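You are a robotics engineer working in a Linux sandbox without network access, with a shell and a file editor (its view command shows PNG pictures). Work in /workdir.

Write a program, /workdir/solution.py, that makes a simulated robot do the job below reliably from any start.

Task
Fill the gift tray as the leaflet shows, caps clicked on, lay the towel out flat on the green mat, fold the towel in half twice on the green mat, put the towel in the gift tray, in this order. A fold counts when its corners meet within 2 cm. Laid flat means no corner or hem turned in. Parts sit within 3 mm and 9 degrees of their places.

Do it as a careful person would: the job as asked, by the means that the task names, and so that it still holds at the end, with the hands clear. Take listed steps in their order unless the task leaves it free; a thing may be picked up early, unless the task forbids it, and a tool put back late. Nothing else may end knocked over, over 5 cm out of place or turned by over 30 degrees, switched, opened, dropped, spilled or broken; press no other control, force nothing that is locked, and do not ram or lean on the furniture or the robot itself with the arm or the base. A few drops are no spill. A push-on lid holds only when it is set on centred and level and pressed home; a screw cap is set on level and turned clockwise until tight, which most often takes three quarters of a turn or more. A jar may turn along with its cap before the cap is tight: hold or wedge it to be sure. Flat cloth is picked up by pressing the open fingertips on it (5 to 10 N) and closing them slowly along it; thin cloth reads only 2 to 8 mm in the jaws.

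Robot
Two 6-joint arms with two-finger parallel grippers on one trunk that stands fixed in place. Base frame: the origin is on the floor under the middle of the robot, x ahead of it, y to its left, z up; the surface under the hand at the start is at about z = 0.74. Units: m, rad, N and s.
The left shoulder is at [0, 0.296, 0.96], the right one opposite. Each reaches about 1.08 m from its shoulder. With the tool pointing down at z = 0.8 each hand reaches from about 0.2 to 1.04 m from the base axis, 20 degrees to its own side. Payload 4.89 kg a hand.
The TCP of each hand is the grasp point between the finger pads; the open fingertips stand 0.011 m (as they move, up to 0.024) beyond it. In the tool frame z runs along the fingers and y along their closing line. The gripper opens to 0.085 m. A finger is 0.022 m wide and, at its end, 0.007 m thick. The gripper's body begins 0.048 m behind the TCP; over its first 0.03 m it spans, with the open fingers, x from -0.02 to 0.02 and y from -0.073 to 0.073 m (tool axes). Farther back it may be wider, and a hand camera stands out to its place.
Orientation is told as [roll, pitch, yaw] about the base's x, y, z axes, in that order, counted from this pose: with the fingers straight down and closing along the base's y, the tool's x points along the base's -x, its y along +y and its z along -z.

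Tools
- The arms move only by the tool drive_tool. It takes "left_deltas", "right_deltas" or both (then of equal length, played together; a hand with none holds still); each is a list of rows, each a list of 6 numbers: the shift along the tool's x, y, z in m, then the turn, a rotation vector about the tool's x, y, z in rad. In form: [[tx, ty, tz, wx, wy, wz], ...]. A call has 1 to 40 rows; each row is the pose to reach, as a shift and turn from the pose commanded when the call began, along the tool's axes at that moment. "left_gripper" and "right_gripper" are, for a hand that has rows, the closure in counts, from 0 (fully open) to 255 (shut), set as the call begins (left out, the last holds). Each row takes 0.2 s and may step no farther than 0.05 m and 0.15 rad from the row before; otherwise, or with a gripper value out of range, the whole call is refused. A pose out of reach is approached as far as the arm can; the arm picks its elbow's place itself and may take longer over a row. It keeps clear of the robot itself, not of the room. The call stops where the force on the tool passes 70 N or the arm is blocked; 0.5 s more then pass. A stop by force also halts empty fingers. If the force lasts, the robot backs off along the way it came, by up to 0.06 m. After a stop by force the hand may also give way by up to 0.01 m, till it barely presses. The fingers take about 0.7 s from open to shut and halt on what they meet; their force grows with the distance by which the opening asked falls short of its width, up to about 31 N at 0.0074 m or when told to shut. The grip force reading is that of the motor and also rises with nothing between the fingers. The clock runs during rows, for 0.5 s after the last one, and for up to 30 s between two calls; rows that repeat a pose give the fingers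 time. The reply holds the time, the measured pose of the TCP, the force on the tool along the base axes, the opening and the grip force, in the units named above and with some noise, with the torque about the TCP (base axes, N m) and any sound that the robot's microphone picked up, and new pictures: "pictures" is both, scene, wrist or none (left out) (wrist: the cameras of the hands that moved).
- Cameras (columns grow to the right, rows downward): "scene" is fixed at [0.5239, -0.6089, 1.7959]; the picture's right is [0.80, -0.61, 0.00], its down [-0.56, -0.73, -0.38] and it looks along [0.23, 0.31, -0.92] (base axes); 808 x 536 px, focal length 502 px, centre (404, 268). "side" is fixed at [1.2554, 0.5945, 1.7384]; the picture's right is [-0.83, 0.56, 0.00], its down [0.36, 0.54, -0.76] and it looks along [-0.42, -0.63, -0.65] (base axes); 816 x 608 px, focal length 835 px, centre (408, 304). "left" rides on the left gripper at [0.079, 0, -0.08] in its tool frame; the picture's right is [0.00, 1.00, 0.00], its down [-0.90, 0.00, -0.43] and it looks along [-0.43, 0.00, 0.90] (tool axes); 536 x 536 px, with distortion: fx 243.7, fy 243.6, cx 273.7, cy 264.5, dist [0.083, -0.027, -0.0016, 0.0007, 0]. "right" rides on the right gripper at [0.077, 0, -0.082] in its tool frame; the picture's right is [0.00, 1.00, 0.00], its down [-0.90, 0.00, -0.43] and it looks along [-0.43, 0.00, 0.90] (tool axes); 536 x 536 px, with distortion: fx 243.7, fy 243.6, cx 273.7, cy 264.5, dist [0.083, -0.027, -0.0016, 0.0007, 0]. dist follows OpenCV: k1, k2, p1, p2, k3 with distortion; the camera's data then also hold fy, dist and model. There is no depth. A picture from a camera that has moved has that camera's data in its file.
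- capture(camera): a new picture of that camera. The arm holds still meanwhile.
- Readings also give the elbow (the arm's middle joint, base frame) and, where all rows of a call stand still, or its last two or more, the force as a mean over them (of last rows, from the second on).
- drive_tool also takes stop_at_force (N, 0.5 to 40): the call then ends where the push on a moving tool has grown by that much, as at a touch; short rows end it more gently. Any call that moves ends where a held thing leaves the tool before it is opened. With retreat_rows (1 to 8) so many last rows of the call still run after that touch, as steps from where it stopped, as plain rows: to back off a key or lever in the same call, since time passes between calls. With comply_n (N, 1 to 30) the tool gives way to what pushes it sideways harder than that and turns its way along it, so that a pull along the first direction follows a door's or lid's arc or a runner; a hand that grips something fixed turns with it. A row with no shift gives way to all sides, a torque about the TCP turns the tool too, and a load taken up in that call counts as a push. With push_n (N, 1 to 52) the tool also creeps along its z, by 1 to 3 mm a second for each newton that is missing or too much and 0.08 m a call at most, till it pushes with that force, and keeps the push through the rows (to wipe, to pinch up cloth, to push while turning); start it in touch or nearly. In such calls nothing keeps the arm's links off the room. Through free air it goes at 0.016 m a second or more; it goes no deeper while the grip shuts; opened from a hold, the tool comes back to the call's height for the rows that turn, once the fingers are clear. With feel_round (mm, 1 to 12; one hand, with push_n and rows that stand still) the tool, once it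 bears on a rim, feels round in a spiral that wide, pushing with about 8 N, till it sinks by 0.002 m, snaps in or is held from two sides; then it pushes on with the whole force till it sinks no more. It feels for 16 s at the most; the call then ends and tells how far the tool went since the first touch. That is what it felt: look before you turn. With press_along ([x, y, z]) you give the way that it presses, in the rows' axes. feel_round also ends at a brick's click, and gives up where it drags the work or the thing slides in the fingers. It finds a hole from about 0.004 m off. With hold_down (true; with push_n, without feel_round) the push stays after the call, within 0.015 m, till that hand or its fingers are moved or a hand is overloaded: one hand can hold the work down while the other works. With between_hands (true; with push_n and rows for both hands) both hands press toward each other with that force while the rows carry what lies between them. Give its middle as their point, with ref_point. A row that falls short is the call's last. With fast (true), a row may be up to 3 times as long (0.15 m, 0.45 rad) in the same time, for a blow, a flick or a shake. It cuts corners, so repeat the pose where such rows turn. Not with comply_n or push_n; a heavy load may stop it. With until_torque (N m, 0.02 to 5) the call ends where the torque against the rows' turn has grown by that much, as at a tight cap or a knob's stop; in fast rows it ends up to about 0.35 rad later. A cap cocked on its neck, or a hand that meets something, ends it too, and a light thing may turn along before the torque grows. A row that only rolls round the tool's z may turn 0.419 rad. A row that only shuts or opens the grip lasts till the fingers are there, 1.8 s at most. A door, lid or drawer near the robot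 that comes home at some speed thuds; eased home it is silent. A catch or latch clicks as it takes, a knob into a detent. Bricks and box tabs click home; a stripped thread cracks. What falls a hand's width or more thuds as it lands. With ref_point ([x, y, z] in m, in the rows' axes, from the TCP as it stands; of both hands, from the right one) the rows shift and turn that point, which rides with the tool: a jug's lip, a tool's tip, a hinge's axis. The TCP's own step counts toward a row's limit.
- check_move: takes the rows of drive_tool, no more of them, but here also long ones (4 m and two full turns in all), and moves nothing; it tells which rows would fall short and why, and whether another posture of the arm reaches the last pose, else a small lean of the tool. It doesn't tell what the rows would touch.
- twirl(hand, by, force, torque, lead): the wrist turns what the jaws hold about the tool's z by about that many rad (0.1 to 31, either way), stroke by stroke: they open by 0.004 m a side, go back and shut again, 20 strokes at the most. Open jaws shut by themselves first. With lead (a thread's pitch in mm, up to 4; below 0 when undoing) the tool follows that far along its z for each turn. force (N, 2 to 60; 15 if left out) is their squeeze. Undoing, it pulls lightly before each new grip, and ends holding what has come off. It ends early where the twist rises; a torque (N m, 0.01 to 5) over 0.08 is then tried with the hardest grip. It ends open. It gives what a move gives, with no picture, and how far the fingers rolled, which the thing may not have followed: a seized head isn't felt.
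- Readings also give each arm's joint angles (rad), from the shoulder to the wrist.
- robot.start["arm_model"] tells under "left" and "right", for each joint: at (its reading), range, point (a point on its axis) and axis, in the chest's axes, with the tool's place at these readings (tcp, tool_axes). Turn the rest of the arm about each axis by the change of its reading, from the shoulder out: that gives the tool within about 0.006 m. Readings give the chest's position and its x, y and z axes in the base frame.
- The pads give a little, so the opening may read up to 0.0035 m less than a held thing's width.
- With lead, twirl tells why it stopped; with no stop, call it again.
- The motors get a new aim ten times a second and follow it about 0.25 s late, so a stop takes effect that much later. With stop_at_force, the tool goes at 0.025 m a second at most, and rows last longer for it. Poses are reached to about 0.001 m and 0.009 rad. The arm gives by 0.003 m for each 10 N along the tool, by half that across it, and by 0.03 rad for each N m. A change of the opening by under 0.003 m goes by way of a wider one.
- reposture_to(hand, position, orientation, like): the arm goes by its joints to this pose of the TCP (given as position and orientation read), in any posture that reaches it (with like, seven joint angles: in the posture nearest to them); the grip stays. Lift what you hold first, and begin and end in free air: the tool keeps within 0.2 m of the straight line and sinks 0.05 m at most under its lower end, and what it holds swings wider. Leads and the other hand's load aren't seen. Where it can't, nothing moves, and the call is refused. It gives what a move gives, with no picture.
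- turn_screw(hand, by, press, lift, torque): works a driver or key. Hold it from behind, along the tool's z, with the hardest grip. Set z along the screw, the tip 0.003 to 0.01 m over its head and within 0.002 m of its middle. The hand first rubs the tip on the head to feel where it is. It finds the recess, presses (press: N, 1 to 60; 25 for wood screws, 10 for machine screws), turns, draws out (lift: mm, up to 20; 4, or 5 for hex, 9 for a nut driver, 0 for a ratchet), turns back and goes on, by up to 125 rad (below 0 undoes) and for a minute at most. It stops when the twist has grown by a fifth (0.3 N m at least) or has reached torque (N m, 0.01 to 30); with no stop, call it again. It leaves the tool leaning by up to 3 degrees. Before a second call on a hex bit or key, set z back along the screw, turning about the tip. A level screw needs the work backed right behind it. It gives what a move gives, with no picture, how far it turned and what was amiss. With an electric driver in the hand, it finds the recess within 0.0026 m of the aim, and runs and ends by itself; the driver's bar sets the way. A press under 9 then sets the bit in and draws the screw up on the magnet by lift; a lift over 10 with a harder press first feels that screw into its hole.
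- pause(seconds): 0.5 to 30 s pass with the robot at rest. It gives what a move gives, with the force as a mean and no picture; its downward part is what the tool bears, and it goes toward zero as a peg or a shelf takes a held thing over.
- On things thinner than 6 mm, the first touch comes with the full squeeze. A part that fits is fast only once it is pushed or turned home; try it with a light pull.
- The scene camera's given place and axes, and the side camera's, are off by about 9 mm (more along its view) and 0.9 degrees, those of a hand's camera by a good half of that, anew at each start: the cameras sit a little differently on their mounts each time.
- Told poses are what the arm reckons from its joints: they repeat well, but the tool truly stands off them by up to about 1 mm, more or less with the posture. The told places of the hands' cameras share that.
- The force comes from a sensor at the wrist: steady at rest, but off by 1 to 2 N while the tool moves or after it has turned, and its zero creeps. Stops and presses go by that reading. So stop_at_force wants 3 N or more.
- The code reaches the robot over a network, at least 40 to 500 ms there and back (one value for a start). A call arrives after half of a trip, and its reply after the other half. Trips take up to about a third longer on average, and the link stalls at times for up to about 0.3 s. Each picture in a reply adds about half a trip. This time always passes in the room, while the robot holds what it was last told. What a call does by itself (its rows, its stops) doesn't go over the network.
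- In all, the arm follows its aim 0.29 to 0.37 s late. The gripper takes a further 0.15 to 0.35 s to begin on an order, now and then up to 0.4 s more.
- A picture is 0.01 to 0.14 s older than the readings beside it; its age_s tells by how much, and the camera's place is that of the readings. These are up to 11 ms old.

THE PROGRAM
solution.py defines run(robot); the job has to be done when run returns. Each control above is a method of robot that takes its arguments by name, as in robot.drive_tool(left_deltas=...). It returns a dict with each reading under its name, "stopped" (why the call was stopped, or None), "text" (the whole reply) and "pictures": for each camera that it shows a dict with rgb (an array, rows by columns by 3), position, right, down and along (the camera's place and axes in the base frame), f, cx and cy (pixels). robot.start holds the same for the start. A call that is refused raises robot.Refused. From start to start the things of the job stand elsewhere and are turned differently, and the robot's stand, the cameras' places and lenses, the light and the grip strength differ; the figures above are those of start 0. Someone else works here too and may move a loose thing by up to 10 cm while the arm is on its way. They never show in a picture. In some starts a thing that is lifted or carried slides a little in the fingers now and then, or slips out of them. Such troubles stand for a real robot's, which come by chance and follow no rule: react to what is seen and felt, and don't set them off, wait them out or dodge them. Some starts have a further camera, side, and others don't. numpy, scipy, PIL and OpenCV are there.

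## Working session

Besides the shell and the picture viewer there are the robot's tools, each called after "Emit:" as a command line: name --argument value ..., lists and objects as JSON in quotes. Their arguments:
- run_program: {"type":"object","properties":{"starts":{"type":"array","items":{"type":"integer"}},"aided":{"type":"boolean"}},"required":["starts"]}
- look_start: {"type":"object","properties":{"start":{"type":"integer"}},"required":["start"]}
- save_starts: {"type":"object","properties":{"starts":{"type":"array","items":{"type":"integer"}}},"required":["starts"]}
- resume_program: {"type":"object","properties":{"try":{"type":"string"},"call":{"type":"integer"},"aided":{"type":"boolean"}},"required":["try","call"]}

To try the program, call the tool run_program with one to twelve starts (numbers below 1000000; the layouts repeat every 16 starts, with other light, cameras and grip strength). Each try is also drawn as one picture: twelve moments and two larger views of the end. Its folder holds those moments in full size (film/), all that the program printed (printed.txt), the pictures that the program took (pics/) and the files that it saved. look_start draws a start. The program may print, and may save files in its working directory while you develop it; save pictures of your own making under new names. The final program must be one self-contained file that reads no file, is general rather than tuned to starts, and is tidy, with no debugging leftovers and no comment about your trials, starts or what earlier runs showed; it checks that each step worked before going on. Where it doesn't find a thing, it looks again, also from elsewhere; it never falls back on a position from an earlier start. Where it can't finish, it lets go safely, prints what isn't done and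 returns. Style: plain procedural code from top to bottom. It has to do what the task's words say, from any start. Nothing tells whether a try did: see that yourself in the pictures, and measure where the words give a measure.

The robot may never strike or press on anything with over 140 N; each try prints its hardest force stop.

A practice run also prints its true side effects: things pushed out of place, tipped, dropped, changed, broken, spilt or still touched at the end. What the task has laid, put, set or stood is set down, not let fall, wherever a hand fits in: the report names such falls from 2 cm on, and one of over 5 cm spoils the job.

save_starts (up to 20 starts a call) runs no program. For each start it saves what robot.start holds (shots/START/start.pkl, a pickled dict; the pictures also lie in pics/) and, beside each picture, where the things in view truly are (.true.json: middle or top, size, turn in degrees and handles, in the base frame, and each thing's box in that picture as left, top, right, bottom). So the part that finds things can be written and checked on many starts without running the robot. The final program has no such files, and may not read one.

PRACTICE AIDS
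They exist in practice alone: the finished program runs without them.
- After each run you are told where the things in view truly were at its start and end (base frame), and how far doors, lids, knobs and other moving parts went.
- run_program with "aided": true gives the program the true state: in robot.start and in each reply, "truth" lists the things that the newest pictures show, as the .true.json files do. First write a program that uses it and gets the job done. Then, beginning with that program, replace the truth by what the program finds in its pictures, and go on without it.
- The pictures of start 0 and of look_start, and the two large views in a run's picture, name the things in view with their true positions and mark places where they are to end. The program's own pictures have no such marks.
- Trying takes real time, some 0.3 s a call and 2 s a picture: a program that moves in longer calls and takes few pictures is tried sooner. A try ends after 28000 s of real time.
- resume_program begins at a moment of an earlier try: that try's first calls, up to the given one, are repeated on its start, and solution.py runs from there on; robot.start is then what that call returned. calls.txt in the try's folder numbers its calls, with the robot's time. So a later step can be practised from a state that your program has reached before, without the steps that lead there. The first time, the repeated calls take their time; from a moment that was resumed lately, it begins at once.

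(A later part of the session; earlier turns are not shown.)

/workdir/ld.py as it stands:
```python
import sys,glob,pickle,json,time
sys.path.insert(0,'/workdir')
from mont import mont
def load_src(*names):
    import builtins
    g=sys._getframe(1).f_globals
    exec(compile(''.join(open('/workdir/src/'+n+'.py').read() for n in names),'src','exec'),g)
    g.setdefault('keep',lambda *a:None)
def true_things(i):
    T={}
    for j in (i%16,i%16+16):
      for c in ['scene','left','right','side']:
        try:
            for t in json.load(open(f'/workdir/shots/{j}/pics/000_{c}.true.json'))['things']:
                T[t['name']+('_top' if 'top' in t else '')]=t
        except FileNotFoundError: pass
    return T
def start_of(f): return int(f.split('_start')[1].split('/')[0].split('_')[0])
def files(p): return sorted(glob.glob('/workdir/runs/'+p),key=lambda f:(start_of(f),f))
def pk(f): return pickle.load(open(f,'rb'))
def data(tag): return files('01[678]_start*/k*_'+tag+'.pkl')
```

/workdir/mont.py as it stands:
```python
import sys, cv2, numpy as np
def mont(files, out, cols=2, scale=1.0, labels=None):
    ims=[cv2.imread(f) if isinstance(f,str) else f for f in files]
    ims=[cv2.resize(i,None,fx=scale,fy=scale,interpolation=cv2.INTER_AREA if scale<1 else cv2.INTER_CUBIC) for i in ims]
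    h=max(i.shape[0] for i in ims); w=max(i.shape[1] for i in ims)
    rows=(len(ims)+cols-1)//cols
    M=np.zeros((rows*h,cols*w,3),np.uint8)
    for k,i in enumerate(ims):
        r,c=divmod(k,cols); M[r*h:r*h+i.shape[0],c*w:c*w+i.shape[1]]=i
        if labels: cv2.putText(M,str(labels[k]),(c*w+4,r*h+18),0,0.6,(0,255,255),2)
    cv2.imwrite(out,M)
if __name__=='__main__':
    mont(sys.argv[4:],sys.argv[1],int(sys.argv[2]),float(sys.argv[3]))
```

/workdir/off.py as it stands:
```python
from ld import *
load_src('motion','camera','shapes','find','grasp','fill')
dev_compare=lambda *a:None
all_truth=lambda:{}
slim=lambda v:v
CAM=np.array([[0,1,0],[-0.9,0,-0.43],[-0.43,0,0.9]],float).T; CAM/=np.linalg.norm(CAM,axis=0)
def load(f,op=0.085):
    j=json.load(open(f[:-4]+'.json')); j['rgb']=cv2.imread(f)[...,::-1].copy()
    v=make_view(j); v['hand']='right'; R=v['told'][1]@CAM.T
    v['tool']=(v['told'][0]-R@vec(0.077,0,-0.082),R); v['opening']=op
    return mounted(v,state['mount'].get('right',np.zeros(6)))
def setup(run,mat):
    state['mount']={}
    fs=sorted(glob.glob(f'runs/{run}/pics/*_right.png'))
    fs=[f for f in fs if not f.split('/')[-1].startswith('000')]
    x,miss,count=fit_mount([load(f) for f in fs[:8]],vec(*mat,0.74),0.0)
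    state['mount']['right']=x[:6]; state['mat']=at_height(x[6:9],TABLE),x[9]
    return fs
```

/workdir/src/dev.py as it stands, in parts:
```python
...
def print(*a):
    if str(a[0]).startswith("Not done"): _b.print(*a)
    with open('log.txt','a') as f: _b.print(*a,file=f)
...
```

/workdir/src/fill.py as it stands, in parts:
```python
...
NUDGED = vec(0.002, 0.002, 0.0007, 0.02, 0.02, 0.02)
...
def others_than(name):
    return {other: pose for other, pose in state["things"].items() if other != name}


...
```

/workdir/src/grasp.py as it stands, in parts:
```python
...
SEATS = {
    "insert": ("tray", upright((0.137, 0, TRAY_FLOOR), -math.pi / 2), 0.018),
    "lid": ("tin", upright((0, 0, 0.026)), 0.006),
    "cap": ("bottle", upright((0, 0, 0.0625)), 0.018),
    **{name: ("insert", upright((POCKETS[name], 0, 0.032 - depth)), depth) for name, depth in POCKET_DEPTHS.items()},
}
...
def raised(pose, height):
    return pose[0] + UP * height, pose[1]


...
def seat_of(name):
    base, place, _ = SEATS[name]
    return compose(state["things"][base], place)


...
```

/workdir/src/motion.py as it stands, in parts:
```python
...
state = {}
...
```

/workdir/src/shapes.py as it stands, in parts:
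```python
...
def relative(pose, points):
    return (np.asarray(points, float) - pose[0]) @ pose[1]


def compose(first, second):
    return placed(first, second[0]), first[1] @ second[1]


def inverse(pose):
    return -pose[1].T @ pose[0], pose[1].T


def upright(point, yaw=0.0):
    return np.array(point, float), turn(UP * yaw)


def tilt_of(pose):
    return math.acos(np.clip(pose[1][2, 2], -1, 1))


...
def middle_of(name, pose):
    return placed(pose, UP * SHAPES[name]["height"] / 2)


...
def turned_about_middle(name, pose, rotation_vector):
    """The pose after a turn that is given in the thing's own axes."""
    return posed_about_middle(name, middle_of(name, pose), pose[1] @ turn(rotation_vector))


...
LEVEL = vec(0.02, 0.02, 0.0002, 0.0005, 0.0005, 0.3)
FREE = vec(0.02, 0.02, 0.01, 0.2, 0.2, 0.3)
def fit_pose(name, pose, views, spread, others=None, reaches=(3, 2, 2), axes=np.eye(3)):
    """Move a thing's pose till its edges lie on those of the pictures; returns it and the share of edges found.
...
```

View /workdir/m69.png

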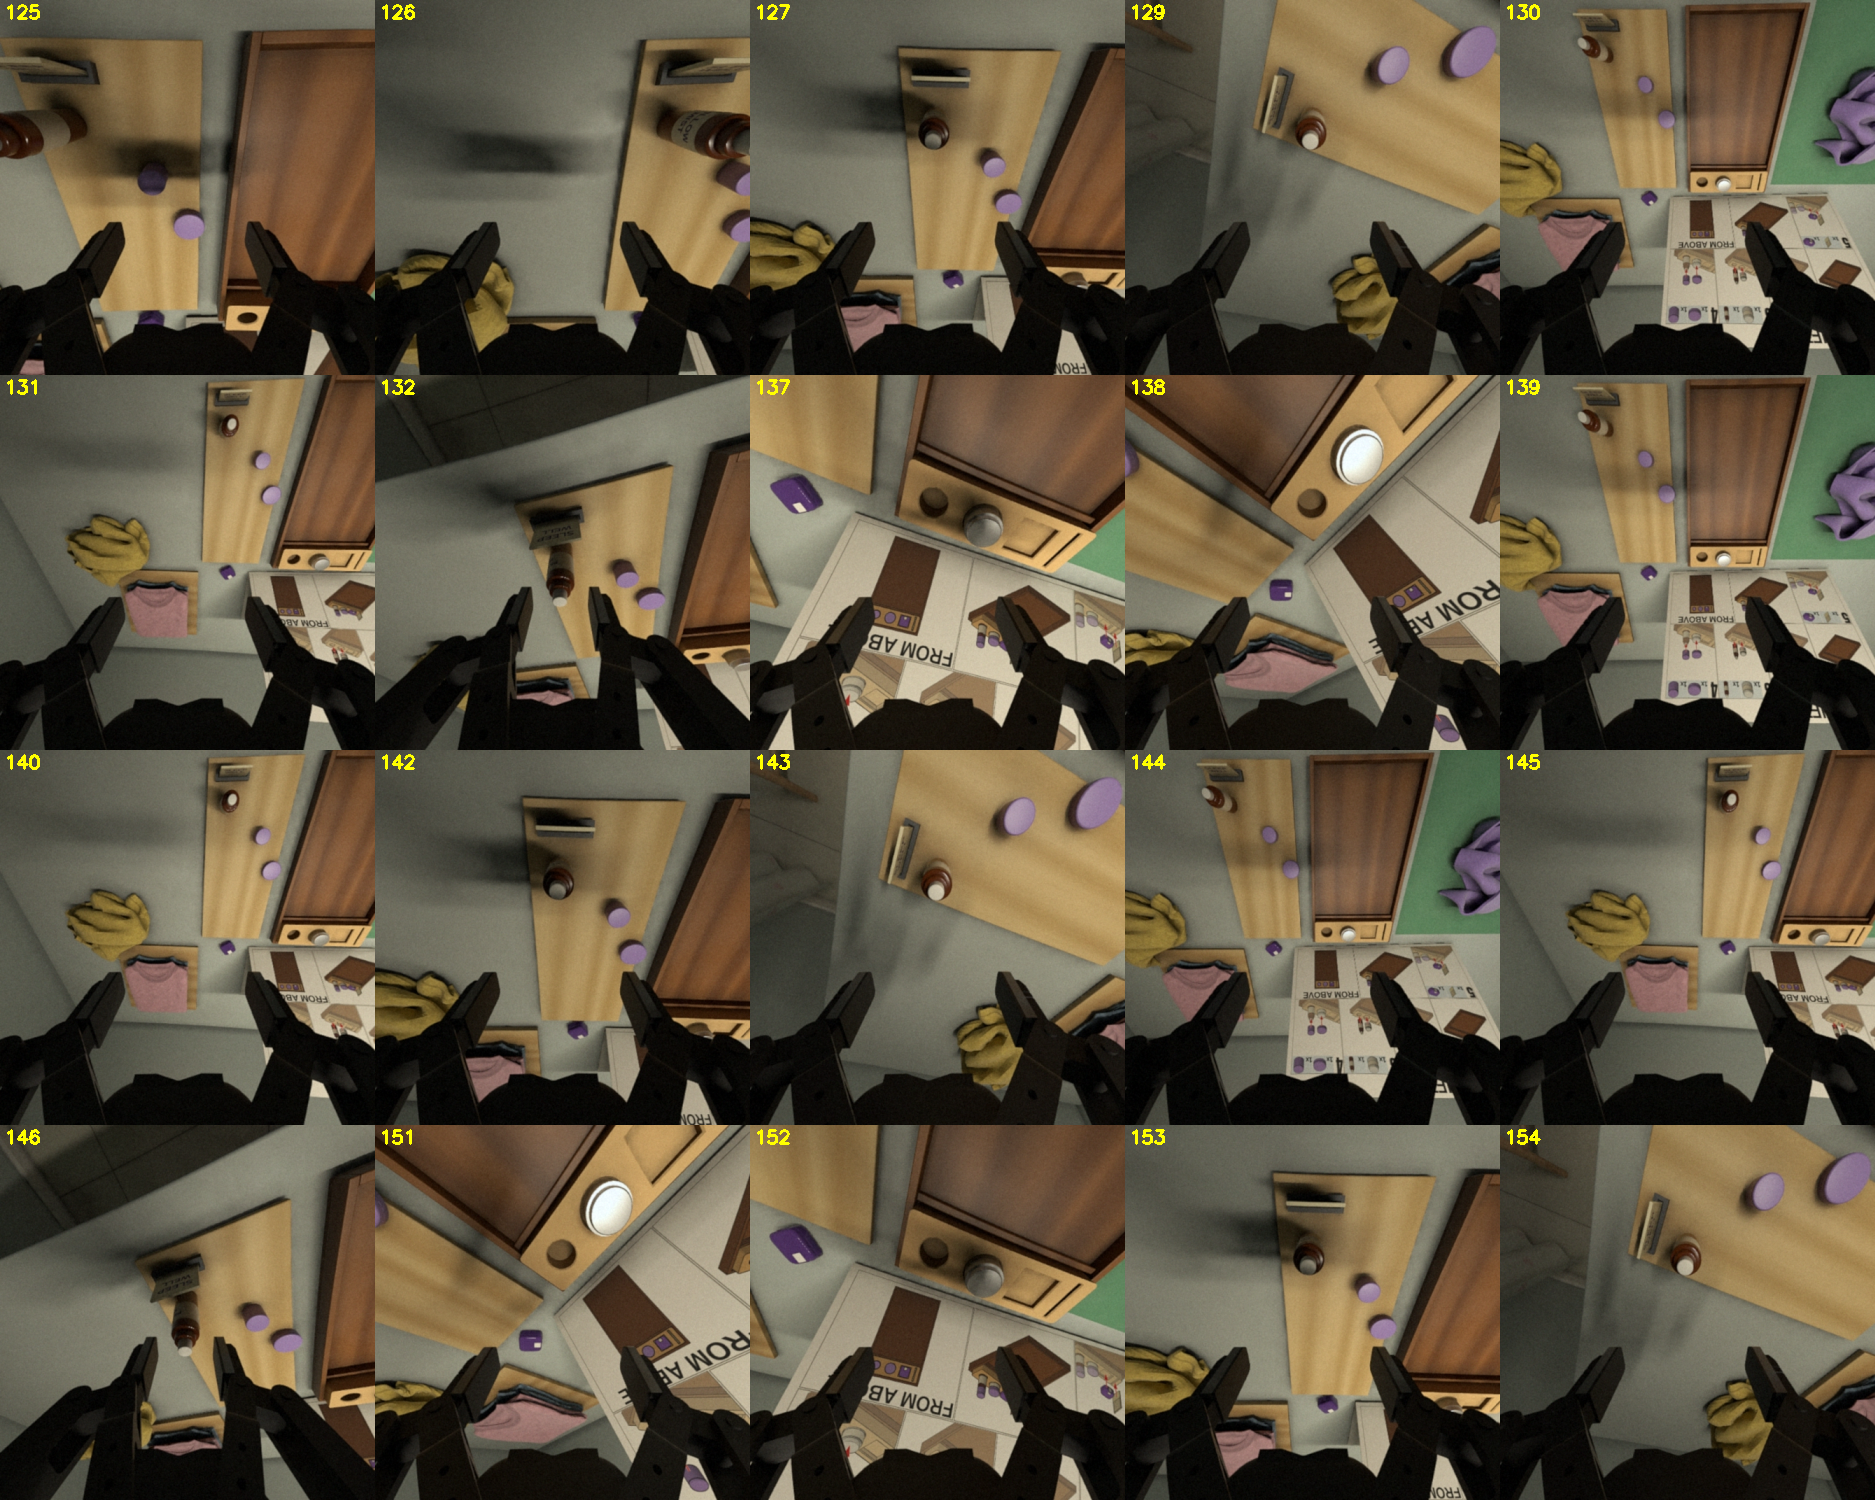

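```bash
cd /workdir; cat src/grasp.py; grep -n "def stretched_to" -A22 src/motion.py; grep -n "def arm_posture" -A25 src/motion.py; python - <<'E'
import json,numpy as np
for n in (132,146,158,174):
    j=json.load(open(f'runs/058_start69/pics/{n}_right.json')); print(n,np.round(j['position'],3),np.round(j['along'],2),np.round(j['right'],2))
E
```

```text
# ---------------------------------------------------------------- choosing how to hold a part

ARM = "right"
POCKET_DEPTHS = {"card": 0.018, "case": 0.007, "tin": 0.012, "bottle": 0.022}
# For each part: what it goes in or on, its place there, and how far it slides in.
SEATS = {
    "insert": ("tray", upright((0.137, 0, TRAY_FLOOR), -math.pi / 2), 0.018),
    "lid": ("tin", upright((0, 0, 0.026)), 0.006),
    "cap": ("bottle", upright((0, 0, 0.0625)), 0.018),
    **{name: ("insert", upright((POCKETS[name], 0, 0.032 - depth)), depth) for name, depth in POCKET_DEPTHS.items()},
}
# For each part: its width between the fingers, the stretch of its height that they may bear on when it is in its
# place, the yaws at which they can close on it, and in how many ways it can be turned in its place.
ANY_YAW = np.arange(24) * math.pi / 12
GRIPS = {
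    "insert": (0.055, 0.0205, 0.032, ANY_YAW[::12], 1),
    "tin": (0.034, 0.0145, 0.027, ANY_YAW, 24),
    "bottle": (0.026, 0.034, 0.06, ANY_YAW, 24),
    "lid": (0.0355, 0.0022, 0.012, ANY_YAW, 24),
    "cap": (0.0255, 0.005, 0.023, ANY_YAW, 24),
    "card": (0.003, 0.03, 0.052, ANY_YAW[6::12], 2),
    "case": (0.0345, 0.009, 0.017, ANY_YAW[::6], 1),
}
CARD_WIDTH = 0.044
PLAY = 0.007


@functools.lru_cache(None)
def hand_points(width):
    """Points all over the gripper, its camera and the wrist, in tool axes."""
    boxes = gripper_boxes(width) + [(vec(0.04, -0.016, -0.115), vec(0.1, 0.016, -0.068)),
                                    (vec(-0.066, -0.02, -0.12), vec(-0.04, 0.02, -0.07)),
                                    (vec(-0.045, -0.045, -0.3), vec(0.045, 0.045, -0.15))]
    return np.vstack([box_points(low, high, max(0.004, norm(high - low) / 10)) for low, high in boxes])


def hand_gaps(tool, width, things, limit=0.012):
    return gaps(placed(tool, hand_points(round(width, 3))), things, limit)


def obstacles(without=None):
    things = dict(state["things"], table=upright(on_mat(0, 0)))
    return {name: pose for name, pose in things.items() if name != without}


def raised(pose, height):
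    return pose[0] + UP * height, pose[1]


def backed(pose, distance):
    return pose[0] - pose[1][:, 2] * distance, pose[1]


def grasps(width, yaws, lean, height, bite, skew=0.0):
    """Tool poses in a part's own frame, one for each yaw; the fingertips go past a point on its axis by bite."""
    every = [hand_axes(yaw, lean) @ turn([skew, 0, 0]) for yaw in yaws]
    return [(UP * height + axes[:, 2] * (bite - tip_length(width)), axes) for axes in every]


def seating_holds(name, pose):
    """The ways (extra cost, width, grasps) to hold a part that keep the fingers off what it goes into."""
    width, low, high, yaws, _ = GRIPS[name]
    holds = []
    for lean in np.arange(-11, 12) * 0.1:
        tip = low + 0.011 * abs(math.sin(lean))
        for most in (0.008, 0.001)[:1 + (tilt_of(pose) > 0.3)]:
            bite = min(most, (high - tip) / 2 / math.cos(lean))
            holds.append((30 * (0.008 - most), width, grasps(width, yaws, lean, tip + bite * math.cos(lean), bite)))
    return holds


def card_edge_holds(height):
    """Holds on the card's narrow sides, so shallow that they serve where it lies flat: a corner of each finger bears at height."""
    leans = np.radians([side * angle for side in (1, -1) for angle in range(50, 135, 5)])
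    return [(1.0 + 2 * abs(cos), CARD_WIDTH, grasps(CARD_WIDTH, ANY_YAW[::12], lean, height - 0.011 * math.copysign(1, cos) / sin,
                                                  (0.0003 - 0.011 * abs(cos)) / sin))
            for lean, cos, sin in zip(leans, np.cos(leans), np.abs(np.sin(leans)))]


def loose_holds(name, pose):
    """More ways to hold a part, from all sides, that will do for moving it to a better place."""
    width, _, high, yaws, _ = GRIPS[name]
    holds = [(100 * (0.008 - bite) + 15 * abs(skew), width, grasps(width, yaws, lean, high / 2, bite, skew))
             for lean in ANY_YAW for bite in (0.008, 0.003, -0.002) + (() if name in ROUND else (-0.008,))
             for skew in (0.0,) + (() if name in ROUND else (-0.2, 0.2, -0.3, 0.3, -0.4, 0.4))]
    return holds + (card_edge_holds(0.046) + card_edge_holds(0.026) if name == "card" else [])


def squared(grasp):
    """The grasp that a skewed one becomes, as the part's flat sides settle against the pads."""
    axes = turn(unit(np.cross(UP, grasp[1][:, 1])) * math.asin(grasp[1][2, 1])) @ grasp[1]
    return grasp[0] + (grasp[1] - axes)[:, 2] * 0.015, axes


def way_in(name, grasp):
    """How far behind a grasp the fingers are clear of the part."""
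    local = relative(grasp, skin(name))
    return 0.03 - local[np.abs(local[:, 0]) < 0.02, 2].min(initial=0.02)


def awkwardness(tool, width, lift, things):
    """A cost for taking or leaving a part in this tool pose; inf if it can't be."""
    if tool[1][2, 2] > -0.35 or not all(in_reach(ARM, *pose, spare=0.004) and wrist_bend(ARM, *pose) < 4.72
                                        for pose in (tool, raised(tool, lift), backed(tool, 0.04))):
        return math.inf
    room = hand_gaps(tool, width + PLAY, things)
    _, spare, roll, wrist = arm_posture(ARM, *raised(tool, lift))
    if room.min() < -0.001 or gaps(np.array([wrist, backed(tool, 0.242)[0]]), things, 0.07).min() < 0.07:
        return math.inf
    return np.sum((1 - room / 0.012) ** 2) + 3 * (room.min() < 0.001) + 4 * (1 + tool[1][2, 2]) + 0.02 * roll ** 2 + 20 * max(0.0, 0.03 - spare)


def ways_to_take(name, pose, holds):
    """Those holds that can be taken on a part in this pose, with the cost for each of their grasps."""
    things = obstacles(name)
    costs = [[extra + awkwardness(compose(pose, grasp), width, 0.02, things) for grasp in every] for extra, width, every in holds]
    return [(taking, width, every) for taking, (_, width, every) in zip(costs, holds) if min(taking) < math.inf]


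def plan_transfer(name, takings, goal, lift, ways):
    """The best (cost, width, grasp for taking, grasp for leaving) to bring a part to a goal, or None."""
    things, plans = obstacles(name), []
    for taking, width, every in takings:
        settled = [squared(grasp) for grasp in every]
        leaving = [awkwardness(compose(goal, grasp), width, lift, things) for grasp in settled]
        plans += [(taking[i] + leaving[k], width, every[i], settled[k])
                  for i in range(len(every)) for k in range(len(every)) if (i - k) * ways % len(every) == 0]
    return min((plan for plan in plans if plan[0] < math.inf), key=lambda plan: plan[0], default=None)


def seat_of(name):
    base, place, _ = SEATS[name]
    return compose(state["things"][base], place)


def plan_seating(name, pose):
    takings = ways_to_take(name, pose, seating_holds(name, pose))
    return plan_transfer(name, takings, seat_of(name), SEATS[name][2] + 0.006, GRIPS[name][4])


def plan_stopover(name, pose):
    """Where no one grasp serves: a pose in the tray's big compartment, and the plan for getting the part there."""
    takings = ways_to_take(name, pose, loose_holds(name, pose))
    spot = placed(state["things"]["tray"], (-0.04, 0, TRAY_FLOOR))
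    standing = [turn(UP * yaw) for yaw in ANY_YAW[::24 if name in ROUND else 2]]
    lying = [] if name == "insert" else [turn(UP * yaw) @ turn([0, math.pi / 2, 0]) for yaw in ANY_YAW[::3]]
    as_it_is = [turn(UP * yaw) @ laid_level(name, pose[1]) for yaw in ANY_YAW[::2]]
    for group in (standing, lying, as_it_is):
        options = []
        for axes in group:
            stop = resting(name, spot, axes)
            if gaps(corners_of(name, raised(stop, 0.013)), obstacles(name)).min() > 0.01:
                plan = plan_transfer(name, takings, stop, 0.02, GRIPS[name][4] if group is standing else 24)
                if plan:
                    options.append((plan[0] + (plan_seating(name, stop) or [30.0])[0], stop, plan))
        if options:
            return min(options, key=lambda option: option[0])[1:]
    raise Slipped("the fingers cannot get at the " + name)
213:def stretched_to(hand, point, axes, spare=0.025):
214-    """These axes, tilted away from the shoulder just as far as the arm needs to get to the point."""
215-    across = heading(arm_posture(hand, point, axes)[0] + math.pi / 2)
216-    for tilt in np.arange(0.0, 1.2, 0.04):
217-        tilted = turn(-across * tilt) @ axes
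218-        if arm_posture(hand, point, tilted)[1] > spare:
219-            break
220-    return tilted
89:def arm_posture(hand, point, axes):
90-    """Heading of the arm, spare length of the arm, angle of the last joint and place of the first wrist joint."""
91-    side = 1.0 if hand == "left" else -1.0
92-    wrist = point - 0.242 * axes[:, 2] - SHOULDERS[hand]
93-    direction = bearing(wrist) + side * math.asin(min(1.0, 0.134 / norm(wrist[:2])))
94-    across = heading(direction + math.pi / 2)
95-    link = unit(np.cross(axes[:, 2], across))
96-    first_wrist = wrist - 0.1 * link
97-    first_wrist -= across * (first_wrist @ across)
98-    roll = math.atan2(link @ axes[:, 1], -link @ axes[:, 0])
99-    return direction, UPPER_ARM + FOREARM - norm(first_wrist), roll, first_wrist + SHOULDERS[hand]
100-
101-
102-def wrist_bend(hand, point, axes):
103-    """Angle of the first wrist joint, which comes to its end when the hand is near and points ahead."""
104-    direction, _, _, first_wrist = arm_posture(hand, point, axes)
105-    arm = first_wrist - SHOULDERS[hand]
106-    link = np.cross(axes[:, 2], heading(direction + math.pi / 2))
107-    forearm = math.acos(min(1.0, (arm @ arm + FOREARM ** 2 - UPPER_ARM ** 2) / (2 * norm(arm) * FOREARM)))
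108-    return math.atan2(arm @ heading(direction), arm[2]) + forearm + math.atan2(link[2], link @ heading(direction))
109-
110-
111-def in_reach(hand, point, axes, spare=0.008):
112-    _, length, roll, first_wrist = arm_posture(hand, point, axes)
113-    return length > spare and abs(roll) < 2.98 and first_wrist[2] > TABLE + 0.11
114-
132 [ 0.622 -0.665  0.92 ] [ 0.58 -0.13 -0.8 ] [0.22 0.97 0.  ]
146 [ 0.626 -0.652  0.92 ] [ 0.56 -0.21 -0.8 ] [ 0.35  0.94 -0.  ]
158 [ 0.624 -0.655  0.92 ] [ 0.57 -0.19 -0.8 ] [ 0.31  0.95 -0.  ]
174 [ 0.623 -0.662  0.92 ] [ 0.58 -0.15 -0.8 ] [ 0.24  0.97 -0.  ]
```

```bash
cd /workdir; python - <<'E'
import mont,glob
left=[int(f.split('/')[-1][:3]) for f in sorted(glob.glob('runs/058_start65/pics/*_left.png'))]
n=[k for k in left if k>60][0]
fs=sorted(glob.glob('runs/058_start65/pics/*_right.png'))
sel=[f for f in fs if int(f.split('/')[-1][:3])<n][-20:]
mont.mont(sel,'m65.png',5,0.7,[f[-13:-10] for f in sel])
E
```

```text
(no output)
```

View /workdir/m65.png

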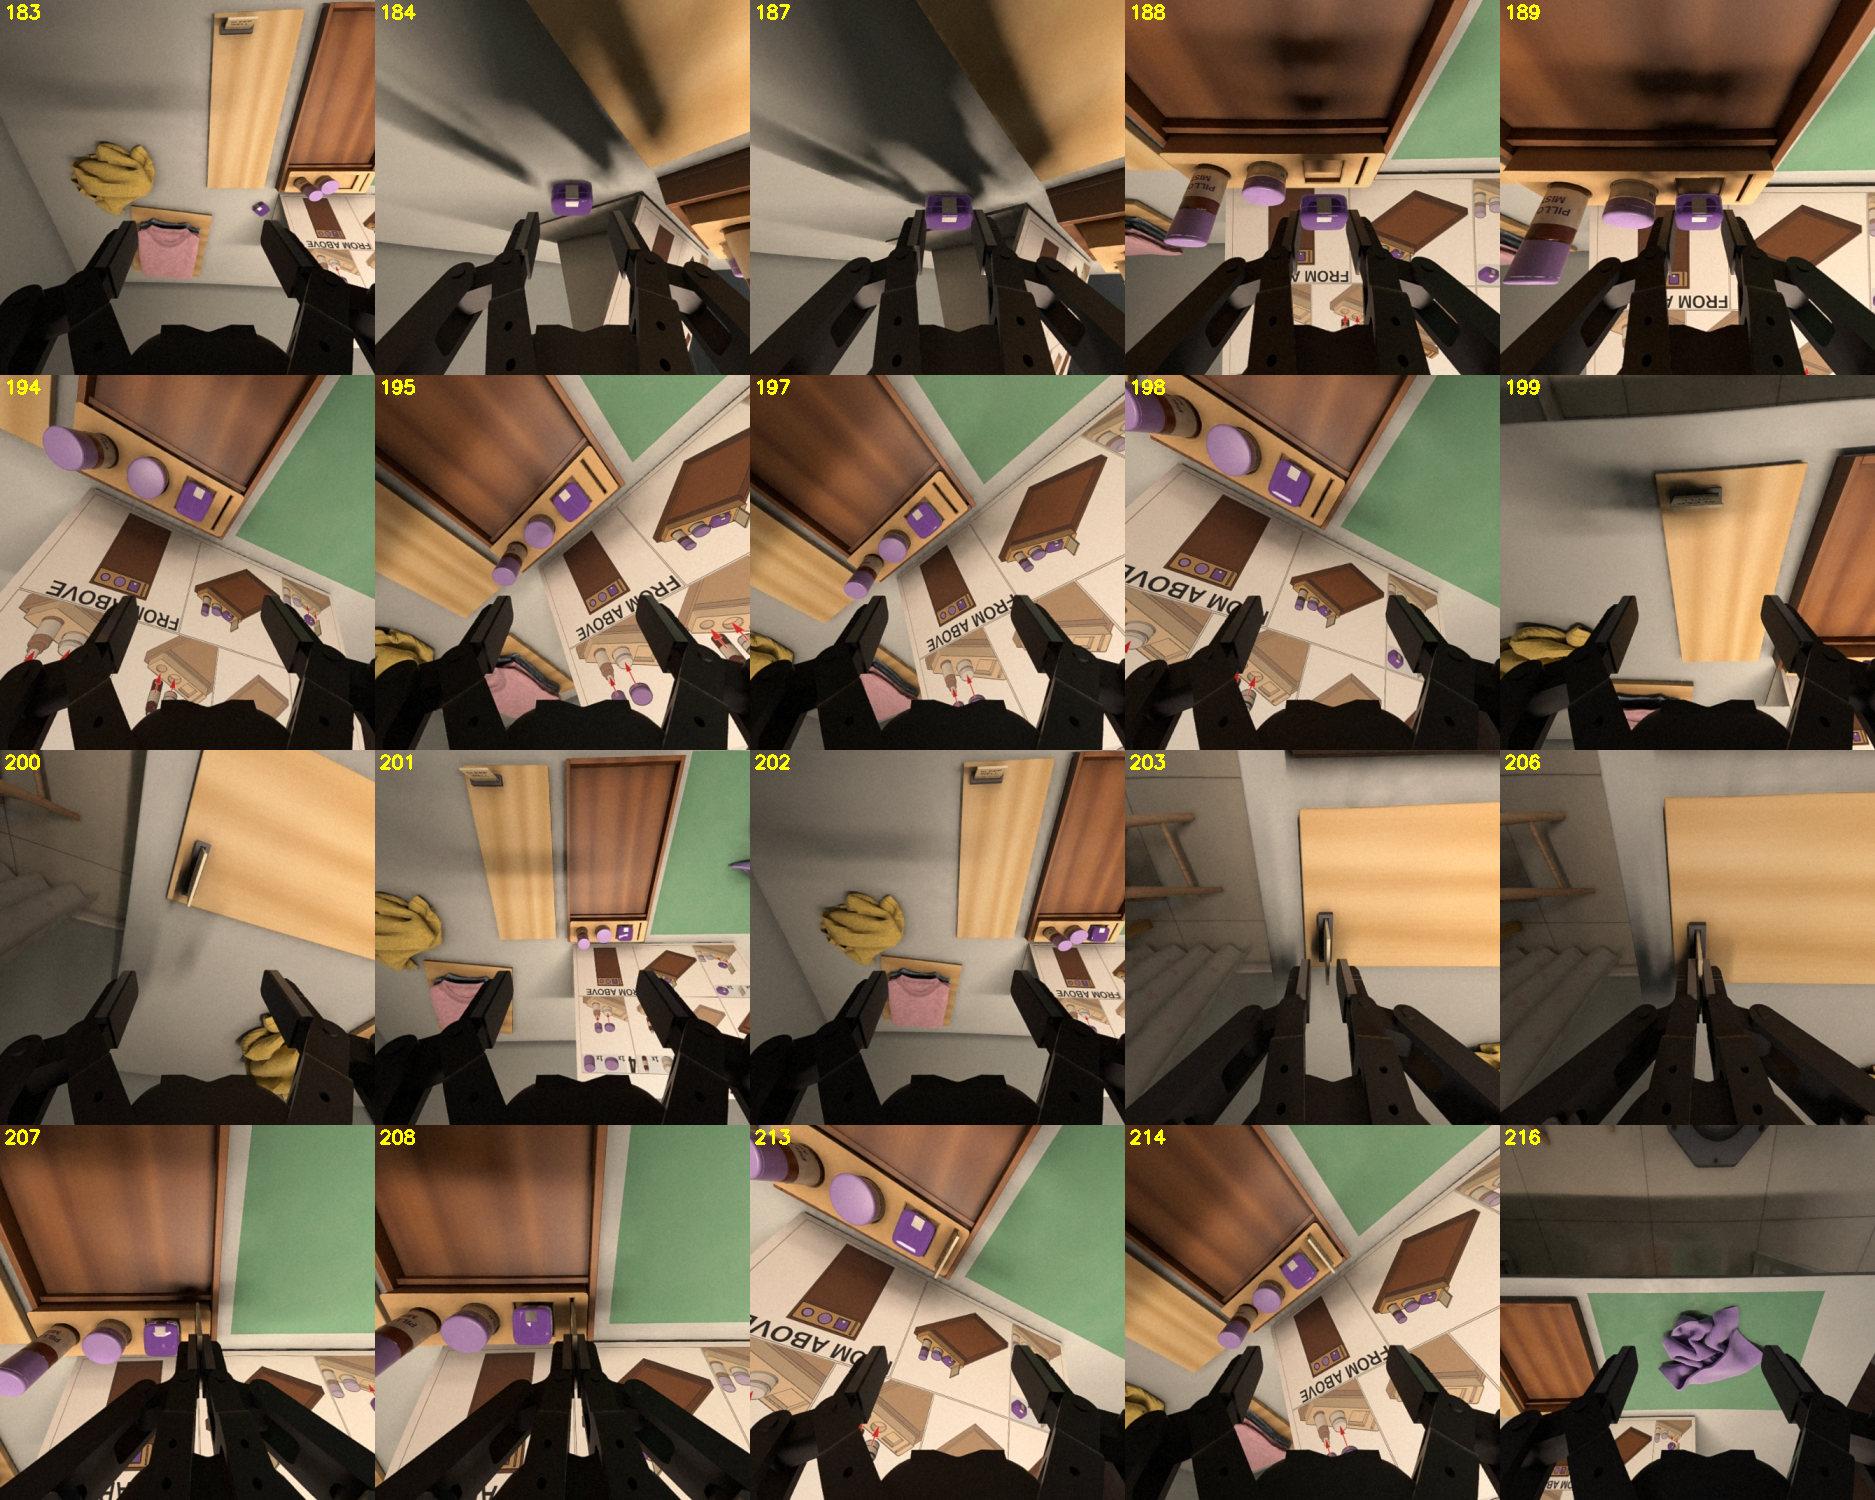

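```bash
cd /workdir; wc -l runs/058_start69/calls.txt; head -3 runs/058_start69/calls.txt; awk '{d=$2-p; p=$2; if ($1>=72) printf "%s:%.1f%s ", $1,d,($4=="drive_tool"?"":$4)}' runs/058_start69/calls.txt; echo; cat runs/058_start69/pics/132_right.json; grep -n "^def travel" -A62 src/motion.py
```

```text
190 runs/058_start69/calls.txt
1 2.8 s drive_tool
2 4.0 s drive_tool
3 4.1 s capture
72:3.6 73:4.6 74:2.9 75:4.3 76:3.5 77:2.0 78:3.6 79:3.2 80:3.7 81:3.8 82:3.7 83:5.8 84:2.8 85:4.1 86:3.5 87:2.1 88:3.7 89:3.4 90:3.7 91:3.6 92:2.9 93:4.3 94:2.7 95:10.0 96:3.7 97:5.7 98:2.9 99:4.2 100:3.6 101:2.0 102:3.6 103:3.4 104:3.7 105:4.6 106:2.8 107:3.2 108:3.7 109:5.6 110:2.9 111:4.1 112:3.5 113:2.0 114:3.6 115:3.3 116:3.7 117:3.7 118:3.7 119:5.7 120:2.9 121:4.1 122:3.5 123:2.0 124:3.6 125:3.2 126:3.7 127:5.4 128:2.9 129:4.3 130:2.9 131:9.8 132:3.7 133:5.6 134:2.9 135:4.1 136:3.5 137:2.0 138:3.6 139:3.3 140:3.6 141:3.8 142:2.9 143:3.1 144:3.7 145:5.6 146:2.9 147:4.1 148:3.5 149:2.0 150:3.6 151:3.4 152:3.7 153:3.8 154:3.7 155:5.7 156:2.9 157:4.1 158:3.5 159:1.8 160:3.6 161:3.2 162:3.7 163:5.4 164:3.0 165:4.3 166:2.7 167:10.1 168:3.6 169:5.7 170:2.9 171:4.1 172:3.5 173:2.0 174:3.6 175:3.3 176:3.7 177:4.0 178:2.8 179:3.2 180:3.7 181:5.7 182:2.9 183:4.1 184:3.5 185:2.0 186:3.7 187:2.2 188:1.6 189:1.3 190:2.5 
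{"position": [0.6223, -0.6647, 0.9198], "right": [0.2237, 0.9746, 0.001], "down": [0.7807, -0.1798, 0.5984], "along": [0.5834, -0.1332, -0.8011], "f": 243.7, "cx": 273.7, "cy": 264.5, "fy": 243.6, "dist": [0.083, -0.027, -0.0016, 0.0007, 0], "model": "radial", "age_s": 0.04}188:def travel(paths, step=0.045, turn_step=0.13, rest=0, grips=None, **options):
189-    """Take the hands through their waypoints and hold them for some rows at the last."""
190-    rows = straight_rows({hand: [aim(hand)] + list(path) for hand, path in paths.items()}, step, turn_step)
191-    return drive({hand: rows[hand] + rows[hand][-1:] * rest for hand in paths}, grips, **options)
192-
193-
194-def move(hand, point, axes=None, grip=None, **options):
195-    axes = aim(hand)[1] if axes is None else axes
196-    return travel({hand: [(point, axes)]}, grips=None if grip is None else {hand: grip}, **options)
197-
198-
199-def shift(hand, offset, **options):
200-    return move(hand, aim(hand)[0] + offset, **options)
201-
202-
203-def set_grip(hand, grip, rows=5, **options):
204-    return drive({hand: [aim(hand)] * rows}, {hand: grip}, **options)
205-
206-
207-def begin(robot):
208-    state.clear()
209-    state.update(robot=robot, reply=robot.start, mount={}, flip={}, things={}, seated=[], snapped=False)
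210-    state["aim"] = {hand: measured(hand) for hand in HANDS}
211-
212-
213-def stretched_to(hand, point, axes, spare=0.025):
214-    """These axes, tilted away from the shoulder just as far as the arm needs to get to the point."""
215-    across = heading(arm_posture(hand, point, axes)[0] + math.pi / 2)
216-    for tilt in np.arange(0.0, 1.2, 0.04):
217-        tilted = turn(-across * tilt) @ axes
218-        if arm_posture(hand, point, tilted)[1] > spare:
219-            break
220-    return tilted
```

```bash
cd /workdir; cat > t46.py <<'E'
from off import *
fs=setup('058_start65',(0.775,-0.09))
for pair in ((194,195),(197,198),(213,214)):
    views=[load('runs/058_start65/pics/%03d_right.png'%n) for n in pair]
    p,sc=max((fit_pose('insert',upright((0.923+x,-0.446+y,0.746),math.radians(-90)),views,LEVEL,{},(8,4,2,2)) for x in (-.006,0,.006) for y in (-.006,0,.006)),key=lambda f:f[1])
    state['things']={'insert':p,'tray':compose(p,inverse(SEATS['insert'][1]))}
    for nm in ('tin','bottle','lid','cap'): state['things'][nm]=seat_of(nm)
    seat=seat_of('case'); oth=others_than('case')
    def rep(tag,f): print(pair,tag,'%.2f'%f[1],(relative(seat,middle_of('case',f[0]))*1000-relative(seat,middle_of('case',seat))*1000).round(1),round(math.degrees(tilt_of(f[0])),1))
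    print(sc); rep('sunk',fit_pose('case',seat,views,NUDGED,oth,(4,3,2,2)))
    for share in (0.5,1.0): rep(share,fit_pose('case',raised(seat,0.007*share),views,FREE,oth,(5,3,2,2)))
    for t in ((.2,0,0),(-.2,0,0),(0,.2,0),(0,-.2,0)): rep(t,fit_pose('case',turned_about_middle('case',raised(seat,0.0035),t),views,FREE,oth,(5,3,2,2)))
E
timeout 60 python t46.py
```

```text
0.6044111020446824
(194, 195) sunk 0.65 [0.2 2.  1.6] 1.5
(194, 195) 0.5 0.73 [0.2 2.6 2.7] 11.8
(194, 195) 1.0 0.73 [0.2 2.6 2.6] 11.9
(194, 195) (0.2, 0, 0) 0.73 [0.3 2.6 2.6] 11.7
(194, 195) (-0.2, 0, 0) 0.73 [0.2 2.5 2.7] 11.1
(194, 195) (0, 0.2, 0) 0.72 [0.2 2.6 2.6] 11.1
(194, 195) (0, -0.2, 0) 0.72 [0.3 2.6 2.6] 11.7
0.577367979032865
(197, 198) sunk 0.70 [0.9 2.1 1.7] 2.1
(197, 198) 0.5 0.78 [0.7 2.6 2.7] 12.0
(197, 198) 1.0 0.51 [-1.5 -1.5 12.8] 6.2
(197, 198) (0.2, 0, 0) 0.47 [-1.6 -1.3  8.5] 17.4
(197, 198) (-0.2, 0, 0) 0.51 [-1.4 -1.5 12.8] 6.1
(197, 198) (0, 0.2, 0) 0.78 [0.7 2.6 2.7] 12.0
(197, 198) (0, -0.2, 0) 0.78 [0.8 2.7 2.6] 11.9
0.5201200377115881
(213, 214) sunk 0.71 [1.4 2.1 1.5] 2.1
(213, 214) 0.5 0.77 [1.2 2.6 2.4] 11.6
(213, 214) 1.0 0.78 [1.2 2.6 2.4] 11.5
(213, 214) (0.2, 0, 0) 0.51 [-0.2 -1.7  7.1] 13.5
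(213, 214) (-0.2, 0, 0) 0.60 [ 1.6 -0.7  1. ] 7.4
(213, 214) (0, 0.2, 0) 0.77 [1.2 2.6 2.4] 11.5
(213, 214) (0, -0.2, 0) 0.78 [1.2 2.6 2.4] 11.6
```

View /workdir/runs/058_start69/film.png

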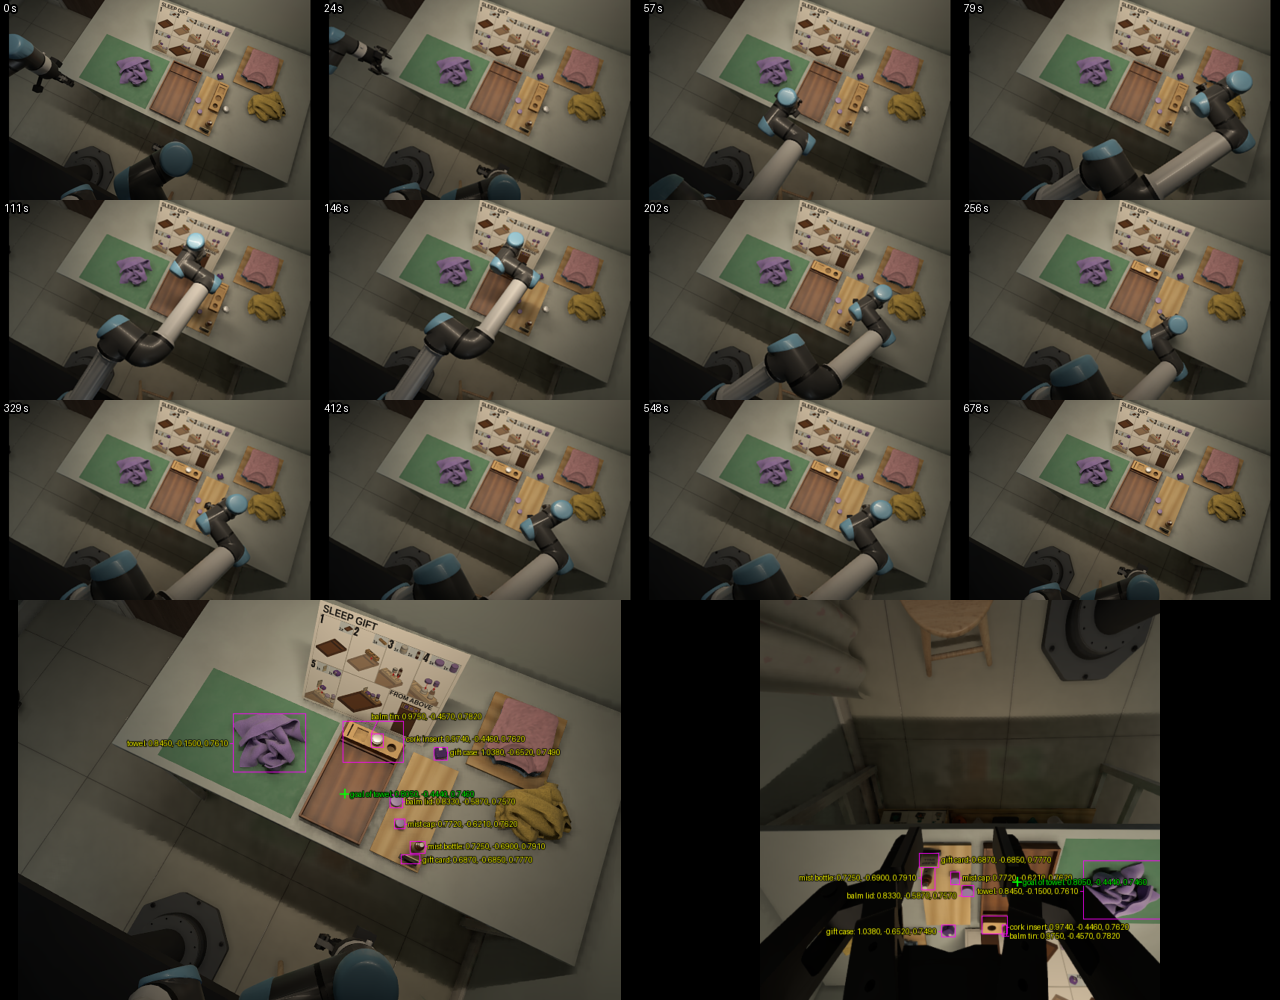

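```bash
cd /workdir; cat > solution.py <<'E'
def run(robot):
    print(robot.start["text"])
    rows = [[0, 0, 0.005 * k, 0, 0, 0] for k in range(1, 14)]
    print(robot.check_move(right_deltas=rows)["text"])
    print(robot.drive_tool(right_deltas=rows + rows[-1:] * 2, stop_at_force=5, pictures="both")["text"])
    print(robot.pause(seconds=1)["text"])
E
```

```text
(no output)
```

Emit:
resume_program --try "058_start69" --call 75

```text
start 69: the program ran to its end; ended at 258 s after 3 calls; force stops 0; side effects: none; picture: runs/059_start69/film.png
truly, at the start (base frame, m): cork insert middle [0.9, -0.686, 0.767], turned -180.0 degrees; mist bottle middle [0.725, -0.69, 0.791], turned -33.0 degrees; balm tin middle [0.855, -0.754, 0.756], turned 28.0 degrees; gift case middle [1.038, -0.652, 0.749], turned 125.0 degrees; gift card middle [0.687, -0.685, 0.777], turned -180.0 degrees; mist cap middle [0.772, -0.621, 0.762], turned -159.0 degrees; balm lid middle [0.833, -0.587, 0.757], turned 171.0 degrees; towel middle [0.845, -0.15, 0.761], its own corners [[0.759, -0.184, 0.771], [0.726, -0.11, 0.743], [0.779, -0.092, 0.772], [0.89, -0.255, 0.751]], 27% lying open; green mat top [0.825, -0.09, 0.74], turned 90.0 degrees; gift tray top [0.803, -0.445, 0.746], turned -90.0 degrees
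truly, at the end (base frame, m): cork insert middle [0.974, -0.446, 0.762], turned -90.0 degrees; mist bottle middle [0.725, -0.69, 0.791], turned -33.0 degrees; balm tin middle [0.975, -0.457, 0.782], turned 88.0 degrees; gift case middle [1.038, -0.652, 0.749], turned 125.0 degrees; gift card middle [0.687, -0.685, 0.777], turned -180.0 degrees; mist cap middle [0.772, -0.621, 0.762], turned -159.0 degrees; balm lid middle [0.833, -0.587, 0.757], turned 171.0 degrees; towel middle [0.845, -0.15, 0.761], its own corners [[0.759, -0.184, 0.771], [0.726, -0.11, 0.743], [0.779, -0.092, 0.772], [0.89, -0.255, 0.751]], 27% lying open; green mat top [0.825, -0.09, 0.74], turned 90.0 degrees; gift tray top [0.805, -0.444, 0.746], turned -90.0 degrees; gift board middle [0.835, -0.65, 0.75], turned -180.0 degrees; gift tray middle [0.837, -0.444, 0.752], turned -90.0 degrees; yellow pyjama top middle [0.98, -0.966, 0.768], its own corners (two of the hem, then the upper outer ends) [[0.917, -0.948, 0.742], [0.946, -1.035, 0.742], [0.976, -1.062, 0.741], [0.936, -0.883, 0.741]], the middle of its top edge [1.079, -0.986, 0.741], 20% lying open
ft_orientation: [0.004, -0.002, 0.0]
left_wrist_force: [0.7, -0.7, 0.1]
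left_mean force: [0.23, -0.89, -0.18]
left_torque: [0.12, 0.13, 0.01]
left_opening: 0.0851
left_gripper_force: 0.0
left_joint angles: [-0.379, -0.372, 0.0, 2.082, 1.714, 1.574, -0.379]
left_elbow: [-0.0808, 0.356, 1.356]
right_position: [0.7121, -0.6848, 0.8562]
right_orientation: [-0.002, -0.202, -0.277]
right_wrist_force: [0.2, -0.6, 1.0]
right_mean force: [0.28, -0.58, 0.22]
right_torque: [0.07, 0.05, 0.02]
right_opening: 0.0421
right_gripper_force: 0.1
right_joint angles: [-0.599, 0.583, 0.0, 1.649, 2.424, 1.51, -0.316]
right_elbow: [0.2569, -0.5461, 1.3149]
right joints allow a turn about the tool's z of: [3.316, -2.618]
chest position: [-0.0, -0.0002, 0.9601]
chest axes: [[1.0, 0.0, 0.0], [0.0, 1.0, 0.0], [0.0, 0.0, 1.0]]
every row is in reach
time: 256.5
left_position: [0.4202, 0.4199, 1.0595]
left_orientation: [0.004, -0.002, 0.0]
left_wrist_force: [0.3, -0.6, -0.2]
left_mean force: [0.4, -0.58, -0.51]
left_torque: [0.09, 0.06, -0.01]
left_opening: 0.0851
left_gripper_force: 0.1
left_joint angles: [-0.379, -0.372, 0.0, 2.082, 1.714, 1.574, -0.379]
left_elbow: [-0.0808, 0.356, 1.356]
right_position: [0.7238, -0.6884, 0.7928]
right_orientation: [-0.002, -0.202, -0.277]
right_wrist_force: [-0.2, -0.1, -0.3]
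right_mean force: [-0.04, 0.07, -0.15]
right_torque: [0.02, -0.04, 0.01]
right_opening: 0.0421
right_gripper_force: 0.0
right_joint angles: [-0.593, 0.703, 0.0, 1.639, 2.536, 1.51, -0.311]
right_elbow: [0.2919, -0.5681, 1.2842]
right joints allow a turn about the tool's z of: [3.316, -2.618]
chest position: [-0.0, -0.0002, 0.9601]
chest axes: [[1.0, 0.0, 0.0], [0.0, 1.0, 0.0], [0.0, 0.0, 1.0]]
time: 258.3
left_position: [0.4202, 0.4199, 1.0595]
left_orientation: [0.004, -0.002, 0.0]
left_wrist_force: [0.0, -0.5, -0.5]
left_mean force: [0.18, -0.53, -0.57]
left_torque: [0.06, 0.02, -0.01]
left_opening: 0.0851
left_gripper_force: 0.0
left_joint angles: [-0.379, -0.372, 0.0, 2.082, 1.714, 1.574, -0.379]
left_elbow: [-0.0808, 0.356, 1.356]
right_position: [0.7238, -0.6883, 0.7929]
right_orientation: [-0.002, -0.202, -0.277]
right_wrist_force: [0.1, -0.2, -0.1]
right_mean force: [0.0, 0.01, -0.12]
right_torque: [0.04, 0.0, 0.0]
right_opening: 0.0421
right_gripper_force: 0.0
right_joint angles: [-0.593, 0.703, 0.0, 1.639, 2.536, 1.51, -0.311]
right_elbow: [0.2919, -0.5681, 1.2842]
chest position: [-0.0, -0.0002, 0.9601]
chest axes: [[1.0, 0.0, 0.0], [0.0, 1.0, 0.0], [0.0, 0.0, 1.0]]
```

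```bash
cd /workdir; cp clean_v2.py solution.py; ls -d runs/059*; cat runs/059*/printed.txt; ls runs/059*/pics | tail
```

```text
runs/059_start69
time: 252.6
left_position: [0.4202, 0.4199, 1.0595]
left_orientation: [0.004, -0.002, 0.0]
left_wrist_force: [0.7, -0.7, 0.1]
left_mean force: [0.23, -0.89, -0.18]
left_torque: [0.12, 0.13, 0.01]
left_opening: 0.0851
left_gripper_force: 0.0
left_joint angles: [-0.379, -0.372, 0.0, 2.082, 1.714, 1.574, -0.379]
left_elbow: [-0.0808, 0.356, 1.356]
right_position: [0.7121, -0.6848, 0.8562]
right_orientation: [-0.002, -0.202, -0.277]
right_wrist_force: [0.2, -0.6, 1.0]
right_mean force: [0.28, -0.58, 0.22]
right_torque: [0.07, 0.05, 0.02]
right_opening: 0.0421
right_gripper_force: 0.1
right_joint angles: [-0.599, 0.583, 0.0, 1.649, 2.424, 1.51, -0.316]
right_elbow: [0.2569, -0.5461, 1.3149]
right joints allow a turn about the tool's z of: [3.316, -2.618]
chest position: [-0.0, -0.0002, 0.9601]
chest axes: [[1.0, 0.0, 0.0], [0.0, 1.0, 0.0], [0.0, 0.0, 1.0]]
every row is in reach
time: 256.5
left_position: [0.4202, 0.4199, 1.0595]
left_orientation: [0.004, -0.002, 0.0]
left_wrist_force: [0.3, -0.6, -0.2]
left_mean force: [0.4, -0.58, -0.51]
left_torque: [0.09, 0.06, -0.01]
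left_opening: 0.0851
left_gripper_force: 0.1
left_joint angles: [-0.379, -0.372, 0.0, 2.082, 1.714, 1.574, -0.379]
left_elbow: [-0.0808, 0.356, 1.356]
right_position: [0.7238, -0.6884, 0.7928]
right_orientation: [-0.002, -0.202, -0.277]
right_wrist_force: [-0.2, -0.1, -0.3]
right_mean force: [-0.04, 0.07, -0.15]
right_torque: [0.02, -0.04, 0.01]
right_opening: 0.0421
right_gripper_force: 0.0
right_joint angles: [-0.593, 0.703, 0.0, 1.639, 2.536, 1.51, -0.311]
right_elbow: [0.2919, -0.5681, 1.2842]
right joints allow a turn about the tool's z of: [3.316, -2.618]
chest position: [-0.0, -0.0002, 0.9601]
chest axes: [[1.0, 0.0, 0.0], [0.0, 1.0, 0.0], [0.0, 0.0, 1.0]]
time: 258.3
left_position: [0.4202, 0.4199, 1.0595]
left_orientation: [0.004, -0.002, 0.0]
left_wrist_force: [0.0, -0.5, -0.5]
left_mean force: [0.18, -0.53, -0.57]
left_torque: [0.06, 0.02, -0.01]
left_opening: 0.0851
left_gripper_force: 0.0
left_joint angles: [-0.379, -0.372, 0.0, 2.082, 1.714, 1.574, -0.379]
left_elbow: [-0.0808, 0.356, 1.356]
right_position: [0.7238, -0.6883, 0.7929]
right_orientation: [-0.002, -0.202, -0.277]
right_wrist_force: [0.1, -0.2, -0.1]
right_mean force: [0.0, 0.01, -0.12]
right_torque: [0.04, 0.0, 0.0]
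right_opening: 0.0421
right_gripper_force: 0.0
right_joint angles: [-0.593, 0.703, 0.0, 1.639, 2.536, 1.51, -0.311]
right_elbow: [0.2919, -0.5681, 1.2842]
chest position: [-0.0, -0.0002, 0.9601]
chest axes: [[1.0, 0.0, 0.0], [0.0, 1.0, 0.0], [0.0, 0.0, 1.0]]
104_right.json
104_right.png
106_right.json
106_right.png
106_scene.json
106_scene.png
```

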